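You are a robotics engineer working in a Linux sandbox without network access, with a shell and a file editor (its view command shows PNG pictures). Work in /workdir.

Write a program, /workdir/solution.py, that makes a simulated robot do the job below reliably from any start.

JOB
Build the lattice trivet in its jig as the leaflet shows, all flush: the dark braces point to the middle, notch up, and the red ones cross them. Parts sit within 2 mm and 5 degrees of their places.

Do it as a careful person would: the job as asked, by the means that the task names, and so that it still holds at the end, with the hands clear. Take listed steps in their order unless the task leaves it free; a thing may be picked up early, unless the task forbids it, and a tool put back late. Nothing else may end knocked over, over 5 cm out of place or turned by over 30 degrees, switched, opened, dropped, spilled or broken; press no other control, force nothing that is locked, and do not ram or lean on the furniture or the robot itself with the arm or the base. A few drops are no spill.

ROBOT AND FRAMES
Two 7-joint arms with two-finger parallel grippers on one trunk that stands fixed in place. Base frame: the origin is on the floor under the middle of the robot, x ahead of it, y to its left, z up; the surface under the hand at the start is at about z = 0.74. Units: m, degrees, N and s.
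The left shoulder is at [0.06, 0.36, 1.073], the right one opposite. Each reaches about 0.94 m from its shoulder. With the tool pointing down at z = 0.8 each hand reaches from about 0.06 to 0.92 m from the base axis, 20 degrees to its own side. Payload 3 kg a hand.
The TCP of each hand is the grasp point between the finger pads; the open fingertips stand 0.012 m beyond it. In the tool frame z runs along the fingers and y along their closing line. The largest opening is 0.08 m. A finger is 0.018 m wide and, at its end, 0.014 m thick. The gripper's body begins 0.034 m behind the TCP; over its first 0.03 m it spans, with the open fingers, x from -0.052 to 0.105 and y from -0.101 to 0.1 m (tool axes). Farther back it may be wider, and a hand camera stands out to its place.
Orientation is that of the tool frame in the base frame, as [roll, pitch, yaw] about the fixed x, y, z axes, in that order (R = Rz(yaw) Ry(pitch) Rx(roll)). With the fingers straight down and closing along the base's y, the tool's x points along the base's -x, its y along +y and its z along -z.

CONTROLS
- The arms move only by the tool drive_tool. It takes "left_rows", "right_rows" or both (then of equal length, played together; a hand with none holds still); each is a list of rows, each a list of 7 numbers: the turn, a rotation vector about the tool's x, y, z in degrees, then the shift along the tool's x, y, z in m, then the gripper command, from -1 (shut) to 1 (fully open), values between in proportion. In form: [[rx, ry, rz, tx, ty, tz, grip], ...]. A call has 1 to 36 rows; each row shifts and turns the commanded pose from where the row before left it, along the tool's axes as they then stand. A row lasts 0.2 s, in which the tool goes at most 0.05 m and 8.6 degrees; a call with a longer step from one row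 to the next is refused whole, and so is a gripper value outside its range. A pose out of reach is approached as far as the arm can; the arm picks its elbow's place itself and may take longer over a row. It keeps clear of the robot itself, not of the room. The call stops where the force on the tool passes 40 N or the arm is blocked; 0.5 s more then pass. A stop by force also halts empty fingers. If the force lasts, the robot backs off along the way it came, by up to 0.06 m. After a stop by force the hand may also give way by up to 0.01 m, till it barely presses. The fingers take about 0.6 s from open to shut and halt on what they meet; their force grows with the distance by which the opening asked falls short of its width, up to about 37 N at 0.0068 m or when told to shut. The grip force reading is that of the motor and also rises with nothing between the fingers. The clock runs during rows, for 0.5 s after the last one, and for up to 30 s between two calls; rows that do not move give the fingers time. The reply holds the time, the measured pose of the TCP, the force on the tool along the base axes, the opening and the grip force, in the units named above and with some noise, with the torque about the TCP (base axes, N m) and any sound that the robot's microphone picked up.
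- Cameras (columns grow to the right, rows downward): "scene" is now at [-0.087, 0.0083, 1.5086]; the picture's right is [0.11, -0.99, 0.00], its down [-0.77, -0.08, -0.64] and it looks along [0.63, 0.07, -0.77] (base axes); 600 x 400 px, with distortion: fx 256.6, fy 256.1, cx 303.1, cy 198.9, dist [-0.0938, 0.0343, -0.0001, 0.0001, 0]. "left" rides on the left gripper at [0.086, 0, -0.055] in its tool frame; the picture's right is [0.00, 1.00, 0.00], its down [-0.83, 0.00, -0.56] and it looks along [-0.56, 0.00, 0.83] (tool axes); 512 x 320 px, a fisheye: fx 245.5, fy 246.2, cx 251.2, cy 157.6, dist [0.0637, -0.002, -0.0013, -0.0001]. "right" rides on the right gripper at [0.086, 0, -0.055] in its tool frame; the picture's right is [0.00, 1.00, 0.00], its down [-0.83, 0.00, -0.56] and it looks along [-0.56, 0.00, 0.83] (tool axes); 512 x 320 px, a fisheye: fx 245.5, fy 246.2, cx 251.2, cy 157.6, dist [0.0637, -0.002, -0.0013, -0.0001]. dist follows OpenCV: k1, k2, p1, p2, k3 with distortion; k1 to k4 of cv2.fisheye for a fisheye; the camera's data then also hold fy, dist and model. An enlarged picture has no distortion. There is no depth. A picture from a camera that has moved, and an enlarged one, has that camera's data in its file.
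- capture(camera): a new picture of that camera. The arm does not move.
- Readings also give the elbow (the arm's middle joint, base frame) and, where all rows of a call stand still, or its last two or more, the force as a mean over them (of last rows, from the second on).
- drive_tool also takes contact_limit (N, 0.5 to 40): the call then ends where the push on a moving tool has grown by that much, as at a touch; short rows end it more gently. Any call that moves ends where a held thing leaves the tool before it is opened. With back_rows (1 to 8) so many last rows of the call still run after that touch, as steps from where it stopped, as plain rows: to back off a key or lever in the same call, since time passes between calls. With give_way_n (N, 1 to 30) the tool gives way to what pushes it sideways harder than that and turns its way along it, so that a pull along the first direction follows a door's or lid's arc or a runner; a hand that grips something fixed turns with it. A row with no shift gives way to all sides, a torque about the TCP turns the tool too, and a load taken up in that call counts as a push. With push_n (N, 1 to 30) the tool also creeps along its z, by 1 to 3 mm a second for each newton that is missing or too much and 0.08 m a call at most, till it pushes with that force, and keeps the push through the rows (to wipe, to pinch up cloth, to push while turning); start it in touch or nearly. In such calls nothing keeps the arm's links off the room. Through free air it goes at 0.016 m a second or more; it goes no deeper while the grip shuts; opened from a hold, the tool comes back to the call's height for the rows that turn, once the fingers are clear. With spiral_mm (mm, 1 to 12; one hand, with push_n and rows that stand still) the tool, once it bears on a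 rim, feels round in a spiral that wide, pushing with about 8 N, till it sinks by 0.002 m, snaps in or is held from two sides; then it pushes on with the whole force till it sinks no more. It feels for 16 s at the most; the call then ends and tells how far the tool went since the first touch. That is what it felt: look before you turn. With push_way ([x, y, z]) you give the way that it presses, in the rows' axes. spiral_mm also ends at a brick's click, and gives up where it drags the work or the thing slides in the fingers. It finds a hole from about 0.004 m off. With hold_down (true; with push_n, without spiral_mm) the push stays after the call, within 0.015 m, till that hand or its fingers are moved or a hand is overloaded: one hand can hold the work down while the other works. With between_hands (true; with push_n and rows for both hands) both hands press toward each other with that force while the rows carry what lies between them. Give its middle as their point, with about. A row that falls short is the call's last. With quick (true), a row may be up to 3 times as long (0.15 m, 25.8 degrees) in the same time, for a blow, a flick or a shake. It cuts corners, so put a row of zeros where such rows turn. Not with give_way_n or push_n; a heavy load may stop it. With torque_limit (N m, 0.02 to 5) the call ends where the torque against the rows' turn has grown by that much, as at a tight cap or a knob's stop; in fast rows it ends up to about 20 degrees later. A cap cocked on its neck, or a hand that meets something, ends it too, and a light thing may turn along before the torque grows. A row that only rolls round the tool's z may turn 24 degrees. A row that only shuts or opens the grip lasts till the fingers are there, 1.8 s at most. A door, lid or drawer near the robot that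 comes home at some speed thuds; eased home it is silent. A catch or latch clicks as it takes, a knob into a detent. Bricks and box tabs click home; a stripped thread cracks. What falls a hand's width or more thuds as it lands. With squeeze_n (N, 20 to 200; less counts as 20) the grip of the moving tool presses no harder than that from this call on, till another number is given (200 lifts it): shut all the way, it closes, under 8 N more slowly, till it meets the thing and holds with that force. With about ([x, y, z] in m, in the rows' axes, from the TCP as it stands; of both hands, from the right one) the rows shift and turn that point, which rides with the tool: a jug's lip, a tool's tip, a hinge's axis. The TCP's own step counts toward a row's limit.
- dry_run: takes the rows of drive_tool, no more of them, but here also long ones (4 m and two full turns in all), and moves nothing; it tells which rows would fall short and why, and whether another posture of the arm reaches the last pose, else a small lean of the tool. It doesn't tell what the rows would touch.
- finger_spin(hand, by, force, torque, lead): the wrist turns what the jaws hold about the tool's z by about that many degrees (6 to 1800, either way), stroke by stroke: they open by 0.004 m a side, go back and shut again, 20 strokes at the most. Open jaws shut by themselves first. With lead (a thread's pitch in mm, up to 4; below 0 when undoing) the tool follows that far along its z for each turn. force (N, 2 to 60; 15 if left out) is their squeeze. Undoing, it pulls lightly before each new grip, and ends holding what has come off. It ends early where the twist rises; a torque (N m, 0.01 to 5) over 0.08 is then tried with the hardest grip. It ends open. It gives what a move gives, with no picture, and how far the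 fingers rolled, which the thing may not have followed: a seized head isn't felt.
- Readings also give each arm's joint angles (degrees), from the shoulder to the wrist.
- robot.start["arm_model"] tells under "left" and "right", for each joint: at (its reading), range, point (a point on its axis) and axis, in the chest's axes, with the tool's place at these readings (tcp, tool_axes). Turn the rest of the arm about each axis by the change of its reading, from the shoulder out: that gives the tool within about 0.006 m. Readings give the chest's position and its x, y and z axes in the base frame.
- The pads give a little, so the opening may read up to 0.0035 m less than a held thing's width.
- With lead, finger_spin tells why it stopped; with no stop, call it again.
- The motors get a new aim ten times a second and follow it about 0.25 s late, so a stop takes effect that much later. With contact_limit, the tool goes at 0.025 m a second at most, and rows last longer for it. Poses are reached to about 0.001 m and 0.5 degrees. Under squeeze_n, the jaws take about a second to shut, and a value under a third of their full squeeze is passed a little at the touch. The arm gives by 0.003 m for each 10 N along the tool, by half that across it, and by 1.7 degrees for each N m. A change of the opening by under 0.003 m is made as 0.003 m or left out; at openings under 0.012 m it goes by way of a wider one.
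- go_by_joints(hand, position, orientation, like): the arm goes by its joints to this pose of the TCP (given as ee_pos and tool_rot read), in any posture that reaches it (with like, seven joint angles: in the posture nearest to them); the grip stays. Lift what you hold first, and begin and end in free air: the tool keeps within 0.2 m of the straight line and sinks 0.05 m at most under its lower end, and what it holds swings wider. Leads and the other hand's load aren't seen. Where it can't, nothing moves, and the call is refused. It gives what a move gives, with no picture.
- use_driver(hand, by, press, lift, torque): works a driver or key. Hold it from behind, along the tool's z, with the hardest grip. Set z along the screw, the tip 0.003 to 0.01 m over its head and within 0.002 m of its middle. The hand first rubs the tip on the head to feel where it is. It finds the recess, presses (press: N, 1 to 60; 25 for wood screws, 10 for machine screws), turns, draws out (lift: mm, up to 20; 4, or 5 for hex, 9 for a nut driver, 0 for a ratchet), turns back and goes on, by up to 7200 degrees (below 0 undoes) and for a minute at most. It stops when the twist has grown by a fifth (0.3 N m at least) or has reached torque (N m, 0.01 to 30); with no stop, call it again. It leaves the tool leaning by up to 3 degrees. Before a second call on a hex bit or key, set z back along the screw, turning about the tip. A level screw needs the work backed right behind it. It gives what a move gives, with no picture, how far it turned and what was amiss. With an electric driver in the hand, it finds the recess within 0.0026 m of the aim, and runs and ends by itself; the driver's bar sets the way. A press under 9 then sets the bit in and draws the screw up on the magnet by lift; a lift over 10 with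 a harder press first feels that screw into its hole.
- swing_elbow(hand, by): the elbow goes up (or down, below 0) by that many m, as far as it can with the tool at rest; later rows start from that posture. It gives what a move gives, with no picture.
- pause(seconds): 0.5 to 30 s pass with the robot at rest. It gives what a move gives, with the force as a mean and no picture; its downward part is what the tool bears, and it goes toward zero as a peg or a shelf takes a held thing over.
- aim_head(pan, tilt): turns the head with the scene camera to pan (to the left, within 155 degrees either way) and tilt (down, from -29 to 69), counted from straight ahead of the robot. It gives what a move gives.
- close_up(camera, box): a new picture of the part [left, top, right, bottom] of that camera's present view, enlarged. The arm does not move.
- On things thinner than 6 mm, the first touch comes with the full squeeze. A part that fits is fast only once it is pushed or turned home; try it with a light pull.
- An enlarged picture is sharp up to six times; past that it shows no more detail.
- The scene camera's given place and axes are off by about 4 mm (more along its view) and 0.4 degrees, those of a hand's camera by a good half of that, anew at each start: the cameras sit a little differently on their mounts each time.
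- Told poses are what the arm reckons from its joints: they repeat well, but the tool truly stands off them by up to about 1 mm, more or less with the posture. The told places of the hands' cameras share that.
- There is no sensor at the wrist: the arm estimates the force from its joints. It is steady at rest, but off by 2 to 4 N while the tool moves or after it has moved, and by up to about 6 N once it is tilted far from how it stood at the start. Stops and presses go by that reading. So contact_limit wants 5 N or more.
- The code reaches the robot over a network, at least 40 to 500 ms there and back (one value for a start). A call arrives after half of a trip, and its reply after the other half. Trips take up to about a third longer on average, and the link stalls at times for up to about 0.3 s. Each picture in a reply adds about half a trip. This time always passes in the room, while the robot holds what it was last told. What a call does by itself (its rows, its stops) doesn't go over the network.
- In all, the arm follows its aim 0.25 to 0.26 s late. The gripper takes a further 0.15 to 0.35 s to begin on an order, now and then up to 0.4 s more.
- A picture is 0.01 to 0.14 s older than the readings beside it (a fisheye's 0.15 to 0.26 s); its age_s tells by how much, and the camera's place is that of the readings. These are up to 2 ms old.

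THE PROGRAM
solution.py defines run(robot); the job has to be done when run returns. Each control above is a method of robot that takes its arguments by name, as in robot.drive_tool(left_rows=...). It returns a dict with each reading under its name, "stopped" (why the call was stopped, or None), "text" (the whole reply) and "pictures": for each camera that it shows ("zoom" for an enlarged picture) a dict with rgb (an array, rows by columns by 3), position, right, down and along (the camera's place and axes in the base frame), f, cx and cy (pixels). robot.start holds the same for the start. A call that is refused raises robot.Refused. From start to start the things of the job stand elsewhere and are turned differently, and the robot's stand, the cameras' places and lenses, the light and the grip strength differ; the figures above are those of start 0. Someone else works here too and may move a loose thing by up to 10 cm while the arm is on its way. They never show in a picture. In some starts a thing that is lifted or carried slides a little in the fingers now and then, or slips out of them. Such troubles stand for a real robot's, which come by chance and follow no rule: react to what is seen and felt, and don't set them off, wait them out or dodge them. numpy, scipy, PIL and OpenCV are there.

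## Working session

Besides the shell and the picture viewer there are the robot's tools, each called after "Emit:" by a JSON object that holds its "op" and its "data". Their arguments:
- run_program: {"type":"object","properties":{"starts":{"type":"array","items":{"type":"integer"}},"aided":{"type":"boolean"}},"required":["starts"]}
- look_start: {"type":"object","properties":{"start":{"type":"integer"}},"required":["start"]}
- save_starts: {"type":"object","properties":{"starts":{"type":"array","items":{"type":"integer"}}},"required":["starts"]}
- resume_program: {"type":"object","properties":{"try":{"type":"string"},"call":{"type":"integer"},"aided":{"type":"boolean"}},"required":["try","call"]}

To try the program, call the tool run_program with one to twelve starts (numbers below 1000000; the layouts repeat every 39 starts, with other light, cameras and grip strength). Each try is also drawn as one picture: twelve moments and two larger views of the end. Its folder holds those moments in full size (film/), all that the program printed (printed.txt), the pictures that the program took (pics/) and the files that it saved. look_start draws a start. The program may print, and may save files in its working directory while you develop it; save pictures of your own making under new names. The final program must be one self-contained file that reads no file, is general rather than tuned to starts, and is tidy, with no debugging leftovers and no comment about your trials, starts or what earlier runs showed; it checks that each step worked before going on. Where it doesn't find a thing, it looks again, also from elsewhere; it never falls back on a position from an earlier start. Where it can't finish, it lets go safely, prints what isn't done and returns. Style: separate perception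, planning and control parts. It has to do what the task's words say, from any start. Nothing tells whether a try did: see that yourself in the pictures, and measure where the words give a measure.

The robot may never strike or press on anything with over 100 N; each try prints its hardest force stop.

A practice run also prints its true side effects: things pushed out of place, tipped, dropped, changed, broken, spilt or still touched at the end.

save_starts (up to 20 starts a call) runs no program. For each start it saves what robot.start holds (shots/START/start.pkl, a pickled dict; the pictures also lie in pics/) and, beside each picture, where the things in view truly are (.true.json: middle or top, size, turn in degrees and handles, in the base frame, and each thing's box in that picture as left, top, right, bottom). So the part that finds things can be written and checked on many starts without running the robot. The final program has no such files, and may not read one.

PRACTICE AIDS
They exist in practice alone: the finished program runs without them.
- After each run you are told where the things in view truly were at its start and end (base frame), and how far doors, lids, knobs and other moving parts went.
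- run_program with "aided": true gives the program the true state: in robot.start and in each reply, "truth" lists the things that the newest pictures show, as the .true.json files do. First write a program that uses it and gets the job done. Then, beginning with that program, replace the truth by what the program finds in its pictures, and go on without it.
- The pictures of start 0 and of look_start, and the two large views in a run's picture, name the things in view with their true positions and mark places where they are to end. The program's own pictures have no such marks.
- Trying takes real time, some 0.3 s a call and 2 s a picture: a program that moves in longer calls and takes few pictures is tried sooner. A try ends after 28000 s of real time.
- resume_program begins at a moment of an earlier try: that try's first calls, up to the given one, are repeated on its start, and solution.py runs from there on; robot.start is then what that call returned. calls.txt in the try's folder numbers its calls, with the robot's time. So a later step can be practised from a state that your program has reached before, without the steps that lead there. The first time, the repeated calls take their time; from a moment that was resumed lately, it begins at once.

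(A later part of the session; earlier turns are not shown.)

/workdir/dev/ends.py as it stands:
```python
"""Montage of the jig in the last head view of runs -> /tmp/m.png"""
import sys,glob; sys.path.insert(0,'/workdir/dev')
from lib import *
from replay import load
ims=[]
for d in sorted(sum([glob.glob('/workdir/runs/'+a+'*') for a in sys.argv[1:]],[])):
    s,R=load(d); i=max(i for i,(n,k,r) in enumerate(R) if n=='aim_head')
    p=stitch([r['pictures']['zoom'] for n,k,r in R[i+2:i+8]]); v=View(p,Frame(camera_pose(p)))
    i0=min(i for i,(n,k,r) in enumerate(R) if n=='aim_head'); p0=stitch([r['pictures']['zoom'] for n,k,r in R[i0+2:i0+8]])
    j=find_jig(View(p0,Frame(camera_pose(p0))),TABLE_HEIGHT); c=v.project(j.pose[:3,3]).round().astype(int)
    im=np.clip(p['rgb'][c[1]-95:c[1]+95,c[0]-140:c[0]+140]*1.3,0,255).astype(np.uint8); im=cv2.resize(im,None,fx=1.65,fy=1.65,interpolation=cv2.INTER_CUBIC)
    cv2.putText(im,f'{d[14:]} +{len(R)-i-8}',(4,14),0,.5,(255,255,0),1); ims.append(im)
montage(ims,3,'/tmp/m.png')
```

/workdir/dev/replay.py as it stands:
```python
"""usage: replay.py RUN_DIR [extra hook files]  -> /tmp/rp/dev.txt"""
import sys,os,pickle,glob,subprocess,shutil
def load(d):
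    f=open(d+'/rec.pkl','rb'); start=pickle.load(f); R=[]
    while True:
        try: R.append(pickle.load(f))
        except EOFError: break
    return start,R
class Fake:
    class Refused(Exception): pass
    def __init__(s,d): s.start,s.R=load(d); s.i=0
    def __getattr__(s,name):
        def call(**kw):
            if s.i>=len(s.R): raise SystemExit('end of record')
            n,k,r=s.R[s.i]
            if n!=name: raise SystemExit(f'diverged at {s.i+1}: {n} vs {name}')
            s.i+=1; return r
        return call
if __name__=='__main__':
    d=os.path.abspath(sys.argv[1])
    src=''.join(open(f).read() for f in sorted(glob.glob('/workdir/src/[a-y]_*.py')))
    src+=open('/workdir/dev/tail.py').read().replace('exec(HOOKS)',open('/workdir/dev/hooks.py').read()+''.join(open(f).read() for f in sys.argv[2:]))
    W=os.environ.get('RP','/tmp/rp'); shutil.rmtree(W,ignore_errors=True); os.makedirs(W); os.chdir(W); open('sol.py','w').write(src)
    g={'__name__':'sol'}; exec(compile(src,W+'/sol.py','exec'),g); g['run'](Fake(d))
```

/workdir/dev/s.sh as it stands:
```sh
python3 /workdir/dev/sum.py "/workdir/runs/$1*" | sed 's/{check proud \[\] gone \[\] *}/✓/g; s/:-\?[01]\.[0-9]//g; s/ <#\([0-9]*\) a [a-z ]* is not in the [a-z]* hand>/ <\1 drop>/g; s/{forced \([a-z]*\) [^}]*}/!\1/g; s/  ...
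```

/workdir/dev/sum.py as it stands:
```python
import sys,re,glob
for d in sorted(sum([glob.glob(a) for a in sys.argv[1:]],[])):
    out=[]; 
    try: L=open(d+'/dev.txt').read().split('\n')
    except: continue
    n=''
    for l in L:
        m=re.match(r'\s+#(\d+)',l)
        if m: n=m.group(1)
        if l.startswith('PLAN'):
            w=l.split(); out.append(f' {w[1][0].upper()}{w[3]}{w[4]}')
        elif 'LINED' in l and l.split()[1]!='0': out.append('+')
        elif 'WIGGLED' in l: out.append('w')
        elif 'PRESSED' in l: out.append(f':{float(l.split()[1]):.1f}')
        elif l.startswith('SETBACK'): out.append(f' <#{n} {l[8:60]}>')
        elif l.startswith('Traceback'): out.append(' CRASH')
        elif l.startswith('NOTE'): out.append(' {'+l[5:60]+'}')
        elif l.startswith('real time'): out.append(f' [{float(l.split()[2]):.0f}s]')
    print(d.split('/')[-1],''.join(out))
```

Emit:
{"op": "run_program", "data": {"starts": [117,118,119,120,121,122,123,124,164,165,166,167], "aided": true}}

```text
start 117: the program ran to its end; ended at 1078 s after 552 calls; force stops 0; side effects: none; picture: runs/028_start117/film.png
truly, at the start (base frame, m): 
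truly, at the end (base frame, m): lattice bar middle [0.718, 0.135, 0.76], turned 90.0 degrees; lattice bar middle [0.625, 0.229, 0.761], turned 0.0 degrees; dark brace middle [0.687, 0.197, 0.76], turned 45.0 degrees; red brace middle [0.687, 0.073, 0.76], turned 45.0 degrees; lattice bar middle [0.656, 0.135, 0.76], turned 90.0 degrees; lattice bar middle [0.625, 0.166, 0.761], turned 0.0 degrees; dark brace middle [0.687, 0.073, 0.76], turned 135.0 degrees; red brace middle [0.687, 0.197, 0.76], turned -45.0 degrees; lattice bar middle [0.532, 0.135, 0.76], turned 90.0 degrees; lattice bar middle [0.625, 0.105, 0.761], turned 0.0 degrees; dark brace middle [0.563, 0.074, 0.76], turned 45.0 degrees; red brace middle [0.563, 0.198, 0.76], turned 45.0 degrees; lattice bar middle [0.594, 0.135, 0.76], turned -90.0 degrees; lattice bar middle [0.625, 0.042, 0.761], turned 0.0 degrees; dark brace middle [0.563, 0.198, 0.76], turned 135.0 degrees; red brace middle [0.563, 0.074, 0.76], turned 135.0 degrees

start 118: the program ran to its end; ended at 983 s after 550 calls; force stops 0; side effects: none; picture: runs/028_start118/film.png
truly, at the start (base frame, m): lattice bar middle [0.443, -0.095, 0.748], turned 93.0 degrees; lattice bar middle [0.664, 0.193, 0.749], turned -1.0 degrees; dark brace middle [0.756, -0.185, 0.748], turned -106.0 degrees; red brace middle [0.585, 0.419, 0.748], turned -10.0 degrees; lattice bar middle [0.501, -0.27, 0.748], turned -90.0 degrees; lattice bar middle [0.654, 0.253, 0.749], turned 0.0 degrees; dark brace middle [0.761, -0.283, 0.748], turned 62.0 degrees; red brace middle [0.523, 0.287, 0.748], turned -16.0 degrees; lattice bar middle [0.672, -0.241, 0.748], turned -115.0 degrees; lattice bar middle [0.801, 0.293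, 0.749], turned -1.0 degrees; dark brace middle [0.796, -0.167, 0.748], turned -93.0 degrees; red brace middle [0.79, 0.442, 0.748], turned -19.0 degrees; lattice bar middle [0.574, -0.254, 0.748], turned 93.0 degrees; lattice bar middle [0.692, 0.334, 0.749], turned -8.0 degrees; dark brace middle [0.935, -0.282, 0.748], turned 116.0 degrees; red brace middle [0.776, 0.389, 0.748], turned -7.0 degrees
truly, at the end (base frame, m):

start 119: the program ran to its end; ended at 1046 s after 525 calls; force stops 0; side effects: none; picture: runs/028_start119/film.png
truly, at the start (base frame, m): 
truly, at the end (base frame, m):

start 120: the program ran to its end; ended at 1268 s after 559 calls; force stops 0; side effects: none; picture: runs/028_start120/film.png
truly, at the start (base frame, m): lattice bar middle [0.481, -0.367, 0.748], turned 60.0 degrees; lattice bar middle [0.577, 0.152, 0.749], turned -4.0 degrees; dark brace middle [0.687, -0.257, 0.748], turned -89.0 degrees; red brace middle [0.531, 0.403, 0.748], turned -10.0 degrees; lattice bar middle [0.439, -0.03, 0.748], turned 75.0 degrees; lattice bar middle [0.618, 0.193, 0.749], turned 4.0 degrees; dark brace middle [0.707, -0.366, 0.748], turned -91.0 degrees; red brace middle [0.599, 0.327, 0.748], turned -9.0 degrees; lattice bar middle [0.641, -0.299, 0.748], turned -95.0 degrees; lattice bar middle [0.625, 0.244, 0.749], turned -4.0 degrees; dark brace middle [0.727, -0.255, 0.748], turned -78.0 degrees; red brace middle [0.657, 0.382, 0.748], turned 2.0 degrees; lattice bar middle [0.857, -0.426, 0.748], turned -124.0 degrees; lattice bar middle [0.628, 0.281, 0.749], turned -2.0 degrees; dark brace middle [0.742, -0.38, 0.748], turned -76.0 degrees; red brace middle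 [0.797, 0.3, 0.748], turned -7.0 degrees
truly, at the end (base frame, m):

start 121: the program ran to its end; ended at 1065 s after 559 calls; force stops 0; side effects: none; picture: runs/028_start121/film.png
truly, at the start (base frame, m): 
truly, at the end (base frame, m):

start 122: the program ran to its end; ended at 1200 s after 630 calls; force stops 0; side effects: none; picture: runs/028_start122/film.png
truly, at the start (base frame, m): lattice bar middle [0.614, -0.106, 0.748], turned -3.0 degrees; lattice bar middle [0.693, 0.217, 0.749], turned 5.0 degrees; dark brace middle [0.792, -0.161, 0.748], turned -119.0 degrees; red brace middle [0.679, 0.453, 0.748], turned 10.0 degrees; lattice bar middle [0.661, -0.243, 0.748], turned -103.0 degrees; lattice bar middle [0.735, 0.25, 0.749], turned 0.0 degrees; dark brace middle [0.786, -0.394, 0.748], turned -77.0 degrees; red brace middle [0.621, 0.386, 0.748], turned -14.0 degrees; lattice bar middle [0.719, -0.253, 0.748], turned -93.0 degrees; lattice bar middle [0.731, 0.286, 0.749], turned 1.0 degrees; dark brace middle [0.861, -0.201, 0.748], turned -102.0 degrees; red brace middle [0.821, 0.409, 0.748], turned 8.0 degrees; lattice bar middle [0.45, -0.203, 0.748], turned 87.0 degrees; lattice bar middle [0.729, 0.346, 0.749], turned 0.0 degrees; dark brace middle [0.851, -0.277, 0.748], turned 156.0 degrees; red brace middle [0.724, 0.39, 0.748], turned -18.0 degrees
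truly, at the end (base frame, m): lattice bar middle [0.756, 0.035, 0.76], turned 90.0 degrees; lattice bar middle [0.725, 0.005, 0.761], turned 0.0 degrees; dark brace middle [0.787, 0.097, 0.76], turned -135.0 degrees; red brace middle [0.663, 0.097, 0.76], turned 46.0 degrees; lattice bar middle [0.694, 0.035, 0.76], turned -90.0 degrees; lattice bar middle [0.725, 0.128, 0.761], turned 0.0 degrees; dark brace middle [0.787, -0.027, 0.76], turned -45.0 degrees; red brace middle [0.787, 0.097, 0.76], turned -45.0 degrees; lattice bar middle [0.632, 0.035, 0.76], turned -90.0 degrees; lattice bar middle [0.725, -0.058, 0.761], turned 180.0 degrees; dark brace middle [0.663, -0.027, 0.76], turned 45.0 degrees; red brace middle [0.663, -0.026, 0.76], turned 135.0 degrees; lattice bar middle [0.818, 0.035, 0.76], turned 90.0 degrees; lattice bar middle [0.725, 0.066, 0.761], turned 180.0 degrees; dark brace middle [0.663, 0.097, 0.76], turned 135.0 degrees; red brace middle [0.787, -0.027, 0.76], turned 44.0 degrees

start 123: the program ran to its end; ended at 1126 s after 546 calls; force stops 0; side effects: none; picture: runs/028_start123/film.png
truly, at the start (base frame, m): 
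truly, at the end (base frame, m): lattice bar middle [0.594, 0.035, 0.76], turned -90.0 degrees; lattice bar middle [0.625, 0.128, 0.761], turned 0.0 degrees; dark brace middle [0.687, 0.097, 0.76], turned -135.0 degrees; red brace middle [0.687, -0.027, 0.76], turned 45.0 degrees; lattice bar middle [0.656, 0.035, 0.76], turned -90.0 degrees; lattice bar middle [0.625, 0.004, 0.761], turned 0.0 degrees; dark brace middle [0.687, -0.027, 0.76], turned 135.0 degrees; red brace middle [0.687, 0.097, 0.76], turned 135.0 degrees; lattice bar middle [0.718, 0.035, 0.76], turned 90.0 degrees; lattice bar middle [0.626, -0.058, 0.761], turned 0.0 degrees; dark brace middle [0.563, 0.097, 0.76], turned 135.0 degrees; red brace middle [0.563, -0.027, 0.76], turned -45.0 degrees; lattice bar middle [0.532, 0.035, 0.76], turned -90.0 degrees; lattice bar middle [0.625, 0.066, 0.761], turned 0.0 degrees; dark brace middle [0.563, -0.027, 0.76], turned 45.0 degrees; red brace middle [0.563, 0.097, 0.76], turned 45.0 degrees

start 124: the program ran to its end; ended at 1243 s after 634 calls; force stops 0; side effects: none; picture: runs/028_start124/film.png
truly, at the start (base frame, m): lattice bar middle [0.714, -0.345, 0.748], turned -84.0 degrees; lattice bar middle [0.673, 0.223, 0.749], turned -1.0 degrees; dark brace middle [0.783, -0.232, 0.748], turned -94.0 degrees; red brace middle [0.638, 0.435, 0.748], turned -22.0 degrees; lattice bar middle [0.631, -0.213, 0.748], turned 110.0 degrees; lattice bar middle [0.735, 0.25, 0.749], turned 0.0 degrees; dark brace middle [0.778, -0.425, 0.748], turned 35.0 degrees; red brace middle [0.57, 0.28, 0.748], turned 0.0 degrees; lattice bar middle [0.526, -0.187, 0.748], turned -85.0 degrees; lattice bar middle [0.775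, 0.29, 0.749], turned 8.0 degrees; dark brace middle [0.832, -0.189, 0.748], turned -115.0 degrees; red brace middle [0.859, 0.434, 0.748], turned 37.0 degrees; lattice bar middle [0.755, -0.245, 0.748], turned -90.0 degrees; lattice bar middle [0.72, 0.335, 0.749], turned 2.0 degrees; dark brace middle [0.916, -0.274, 0.748], turned -61.0 degrees; red brace middle [0.683, 0.374, 0.748], turned -6.0 degrees
truly, at the end (base frame, m): lattice bar middle [0.694, 0.035, 0.76], turned -90.0 degrees; lattice bar middle [0.725, 0.128, 0.761], turned 0.0 degrees; dark brace middle [0.787, 0.097, 0.76], turned -135.0 degrees; red brace middle [0.663, 0.097, 0.76], turned 45.0 degrees; lattice bar middle [0.756, 0.035, 0.76], turned 90.0 degrees; lattice bar middle [0.725, -0.058, 0.761], turned -180.0 degrees; dark brace middle [0.787, -0.027, 0.76], turned 135.0 degrees; red brace middle [0.787, 0.097, 0.76], turned 135.0 degrees; lattice bar middle [0.818, 0.035, 0.76], turned -90.0 degrees; lattice bar middle [0.725, 0.066, 0.761], turned 0.0 degrees; dark brace middle [0.663, 0.097, 0.76], turned 135.0 degrees; red brace middle [0.663, -0.027, 0.76], turned 135.0 degrees; lattice bar middle [0.632, 0.035, 0.76], turned -90.0 degrees; lattice bar middle [0.725, 0.004, 0.761], turned 180.0 degrees; dark brace middle [0.662, -0.027, 0.76], turned -135.0 degrees; red brace middle [0.787, -0.027, 0.76], turned 45.0 degrees

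start 164: the program ran to its end; ended at 2125 s after 926 calls; force stops 0; side effects: none; picture: runs/028_start164/film.png
truly, at the start (base frame, m): 
truly, at the end (base frame, m): lattice bar middle [0.656, 0.135, 0.76], turned -90.0 degrees; lattice bar middle [0.625, 0.166, 0.761], turned 180.0 degrees; dark brace middle [0.687, 0.073, 0.76], turned -45.0 degrees; red brace middle [0.687, 0.073, 0.76], turned 45.0 degrees; lattice bar middle [0.718, 0.135, 0.76], turned 90.0 degrees; lattice bar middle [0.625, 0.228, 0.761], turned 180.0 degrees; dark brace middle [0.687, 0.197, 0.76], turned -135.0 degrees; red brace middle [0.687, 0.197, 0.76], turned -46.0 degrees; lattice bar middle [0.594, 0.135, 0.76], turned -90.0 degrees; lattice bar middle [0.625, 0.042, 0.761], turned 0.0 degrees; dark brace middle [0.563, 0.073, 0.76], turned 45.0 degrees; red brace middle [0.563, 0.073, 0.76], turned 136.0 degrees; lattice bar middle [0.532, 0.135, 0.76], turned 90.0 degrees; lattice bar middle [0.625, 0.104, 0.761], turned 0.0 degrees; dark brace middle [0.563, 0.197, 0.76], turned 135.0 degrees; red brace middle [0.563, 0.197, 0.76], turned 45.0 degrees

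start 165: the program ran to its end; ended at 1222 s after 526 calls; force stops 1, the hardest at 40 N; side effects: none; picture: runs/028_start165/film.png
truly, at the start (base frame, m): 
truly, at the end (base frame, m): lattice bar middle [0.656, 0.035, 0.76], turned -90.0 degrees; lattice bar middle [0.625, 0.128, 0.761], turned 0.0 degrees; dark brace middle [0.688, -0.027, 0.76], turned 135.0 degrees; red brace middle [0.564, -0.027, 0.76], turned -45.0 degrees; lattice bar middle [0.532, 0.035, 0.76], turned 90.0 degrees; lattice bar middle [0.625, 0.004, 0.761], turned 0.0 degrees; dark brace middle [0.564, -0.027, 0.76], turned -135.0 degrees; red brace middle [0.688, 0.097, 0.76], turned -45.0 degrees; lattice bar middle [0.718, 0.035, 0.76], turned -90.0 degrees; lattice bar middle [0.625, -0.058, 0.761], turned 0.0 degrees; dark brace middle [0.563, 0.097, 0.76], turned -45.0 degrees; red brace middle [0.688, -0.027, 0.76], turned 45.0 degrees; lattice bar middle [0.594, 0.035, 0.76], turned -90.0 degrees; lattice bar middle [0.625, 0.066, 0.761], turned 0.0 degrees; dark brace middle [0.688, 0.097, 0.76], turned 45.0 degrees; red brace middle [0.563, 0.097, 0.76], turned 44.0 degrees

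start 166: the program ran to its end; ended at 1177 s after 581 calls; force stops 1, the hardest at 40 N; side effects: none; picture: runs/028_start166/film.png
truly, at the start (base frame, m): 
truly, at the end (base frame, m): lattice bar middle [0.718, 0.035, 0.76], turned -90.0 degrees; lattice bar middle [0.626, 0.128, 0.761], turned 0.0 degrees; dark brace middle [0.688, -0.027, 0.76], turned -45.0 degrees; red brace middle [0.688, -0.027, 0.76], turned 45.0 degrees; lattice bar middle [0.656, 0.035, 0.76], turned -90.0 degrees; lattice bar middle [0.626, -0.058, 0.761], turned 0.0 degrees; dark brace middle [0.687, 0.097, 0.76], turned -135.0 degrees; red brace middle [0.688, 0.097, 0.76], turned -45.0 degrees; lattice bar middle [0.532, 0.035, 0.76], turned 90.0 degrees; lattice bar middle [0.625, 0.004, 0.761], turned 0.0 degrees; dark brace middle [0.564, 0.097, 0.76], turned 135.0 degrees; red brace middle [0.563, 0.097, 0.761], turned 45.0 degrees; lattice bar middle [0.594, 0.035, 0.76], turned -90.0 degrees; lattice bar middle [0.626, 0.066, 0.761], turned 0.0 degrees; dark brace middle [0.564, -0.027, 0.76], turned 45.0 degrees; red brace middle [0.563, -0.027, 0.76], turned -44.0 degrees

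start 167: the program ran to its end; ended at 1216 s after 580 calls; force stops 0; side effects: none; picture: runs/028_start167/film.png
truly, at the start (base frame, m): 
truly, at the end (base frame, m):
```

```bash
cd /workdir && bash dev/s.sh 028 | cut -c1-1500; python3 dev/ends.py 028
```

```text
028_start117 L1lwww L2rw L3r L4r U1l U2l U3l U4l D1l D2r D3r+ D4r R1l R2l R3l R4l ✓ [1228s]
028_start118 L1rw L2r L3r L4r U1l U2l U3l U4l D1r D2r D3rF D3r D4rF D4r R1l R2l R3l+ R4l ✓ [1206s]
028_start119 L1r L2r L3r L4rF L4r U1l U2l U3l U4l D1r D2r D3r D4r R1l R2l R3l R4l ✓ [1166s]
028_start120 L1r L2r L3r L4r U1lwww U2l U3lwww U4lwww D1r D2r D3r D4rF D4r R1l R2l R3l R4l ✓ [1354s]
028_start121 L1l L2r L3r L4r+ U1l U2l U3l U4l D1r D2r D3r D3r++ D4r+ R1l R2l R3l R4l ✓ [1258s]
028_start122 L1lwww L2r L3rw L4rw U1l U2l U3l U4l D1rF D1l D2r+ D3r D4rF D4r R1l R2lF R2r+ R3l R4l ✓ [1341s]
028_start123 L1rww L2r L3rw L4r U1l U2l U3l U4l D1r D2r D3rF D3r D4rF D4r R1l R2l R3l R4l ✓ [1274s]
028_start124 L1l L2rw L3r L4r+ U1l U2lw U3lwww U4l D1rF D1l D2r <#380 the dark brace has slid in the fingers> ✓ D2r D3r D4rF D4r R1l R2lF R2r+ R3l R4l ✓ [1413s]
028_start164 L1r L2r L3r L4r U1l U2l <226 drop> ✓ U2lF {check proud ['lower bar 3', 'lower bar 4', 'upper bar 1}w:2.4 <#272 lower bar 3 is not flush> {check proud ['lower bar 4', 'upper bar 1'] gone [] } L3lF {check proud ['lower bar 4'] gone [] }w:5.7 <#319 lower bar 4 is not flush> {check proud [] gone ['upper bar 1'] } L3rF L3rF L3rF ✓ L3rF ✓ L3lw L4rw U1l U2l U3l U4rH U4r D1r D2r D3r+ D4rF D4r R1l R2l <815 drop> ✓ R2l R3l+ R4l ✓ [2060s]
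028_start165 L1l L2r L3rw L4rF L4r U1l U2l U3l U4l D1r D2r D3r D4r R1l R2l R3l R4l ✓ [1273s]
028_start166 L1r L2rwww L3r <111 drop> ✓ L3r L4lw U1l U2l U3lw U4l D1r D2r+ D3r D4rF D4r R1l R2l R3l R4lF R4l ✓ [1325s]
028_start167 L1l L2rw L3r L4r+ U1l U2l U3l U4l D1l D2r D3r D4rF D4r R1l+ R2l R3l R4lF R4l ✓ [1331s]
```

View /tmp/m.png

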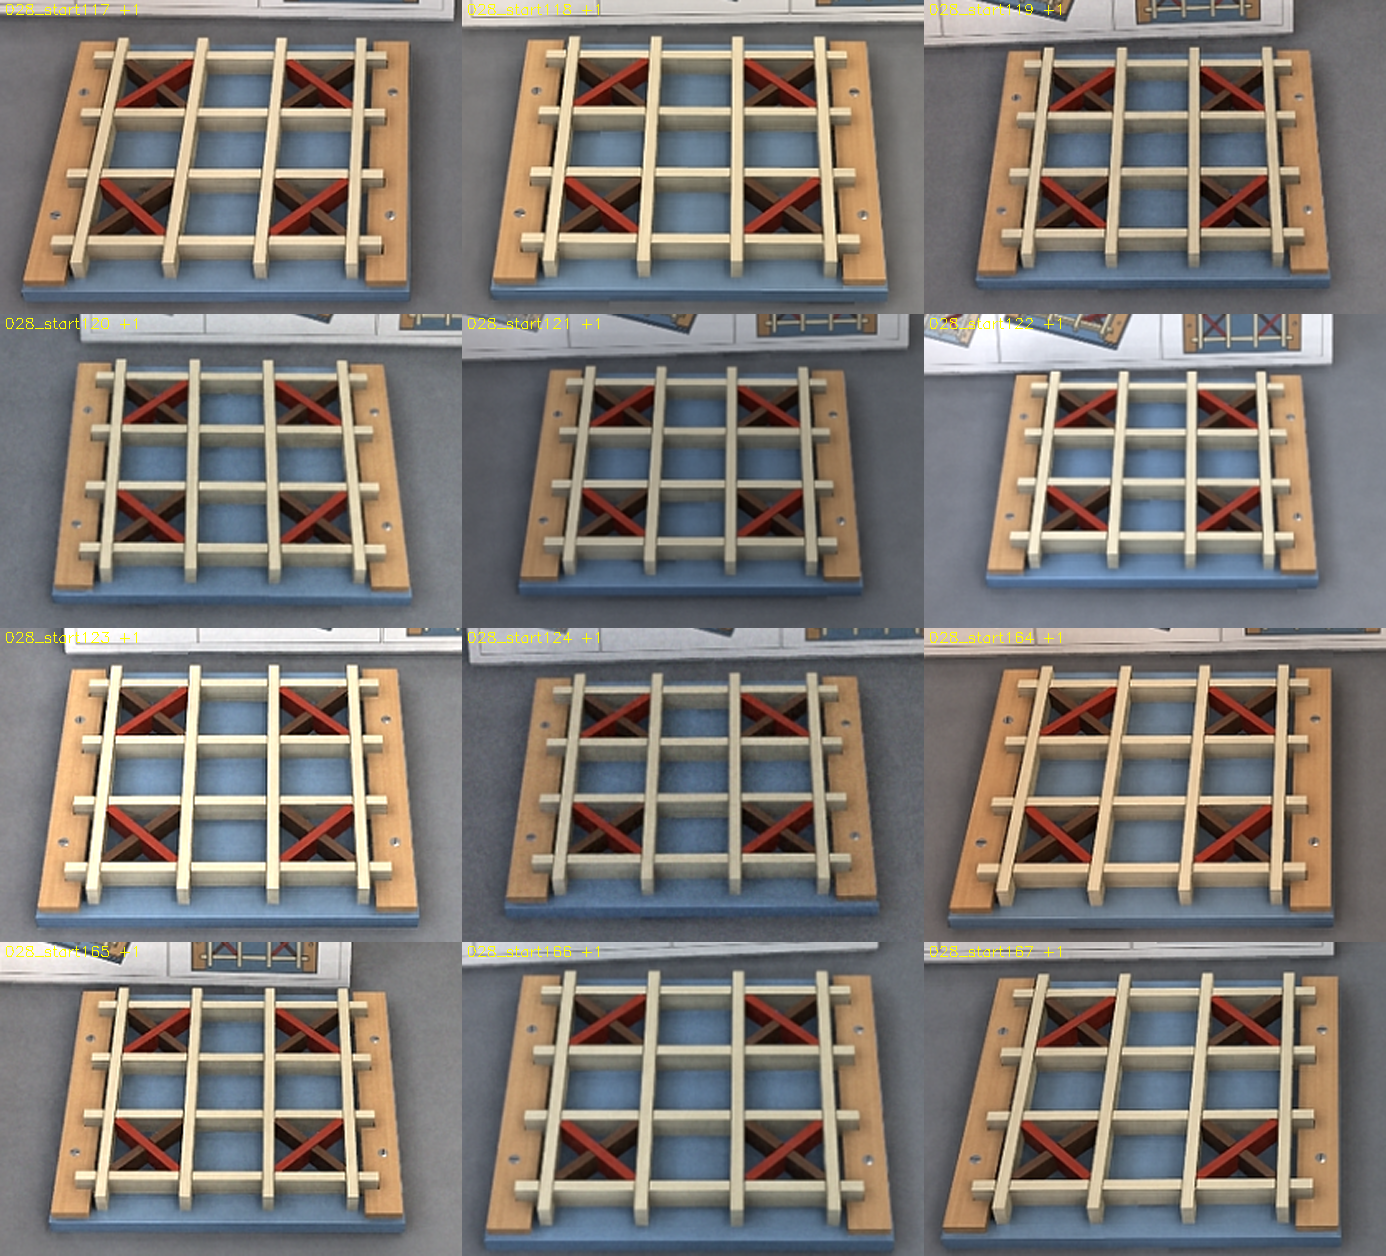

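```bash
cd /workdir && python3 - <<'E'
import sys,glob; sys.path.insert(0,'dev')
from replay import load
for d in ['runs/028_start165','runs/028_start166']:
    s,R=load(d)
    for i,(n,k,r) in enumerate(R):
        if r.get('stopped') and 'contact_limit' not in k:
            print(d,i+1,n,{a:b for a,b in k.items() if 'rows' not in a},r['stopped'])
            L=open(d+'/dev.txt').read().split('\n')
            j=[m for m,l in enumerate(L) if f'#{i+1} ' in l][0]
            print('\n'.join(l[:200] for l in L[j-5:j+3]))
E
```

```text
runs/028_start166 111 drive_tool {} stopped in row 3 (right hand): the held thing left the tool; the commanded pose is now the measured one
  SETTLE [-0.52  0.76  0.61  0.    0.    0.22] 0 0.89
      #107 t=218.7 r n=2 [ 637.5 -354.6  791.5] [180.0, 0.0, -89.8] F [-0.9, -1.8, 0.0] w 0.0239 
      #108 t=220.0 r n=3 [ 638.9 -354.   780.4] [179.9, 0.0, -89.9] F [0.6, -0.2, -0.2] w 0.0239 
      #109 t=222.0 r n=7 [ 639.4 -353.9  762.1] [180.0, 0.0, -89.8] F [0.8, -0.7, 0.5] w 0.0239 
      #110 t=223.3 r n=1 [ 639.3 -353.9  761.7] [180.0, 0.0, -89.8] F [-0.2, -0.9, 0.7] w 0.0072 
      #111 t=224.5 r n=3 [ 638.5 -353.9  813.5] [-180.0, 0.0, -89.9] F [-0.1, -0.2, 0.1] w 0.0 stopped in row 3 (right hand): the held thing left the tool; the commanded pose is now the
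SETBACK a bar is not in the right hand
      #112 t=225.5 r n=2 [ 638.6 -354.   813.5] [180.0, 0.0, -89.8] F [-0.1, -0.3, -0.1] w 0.0 
```

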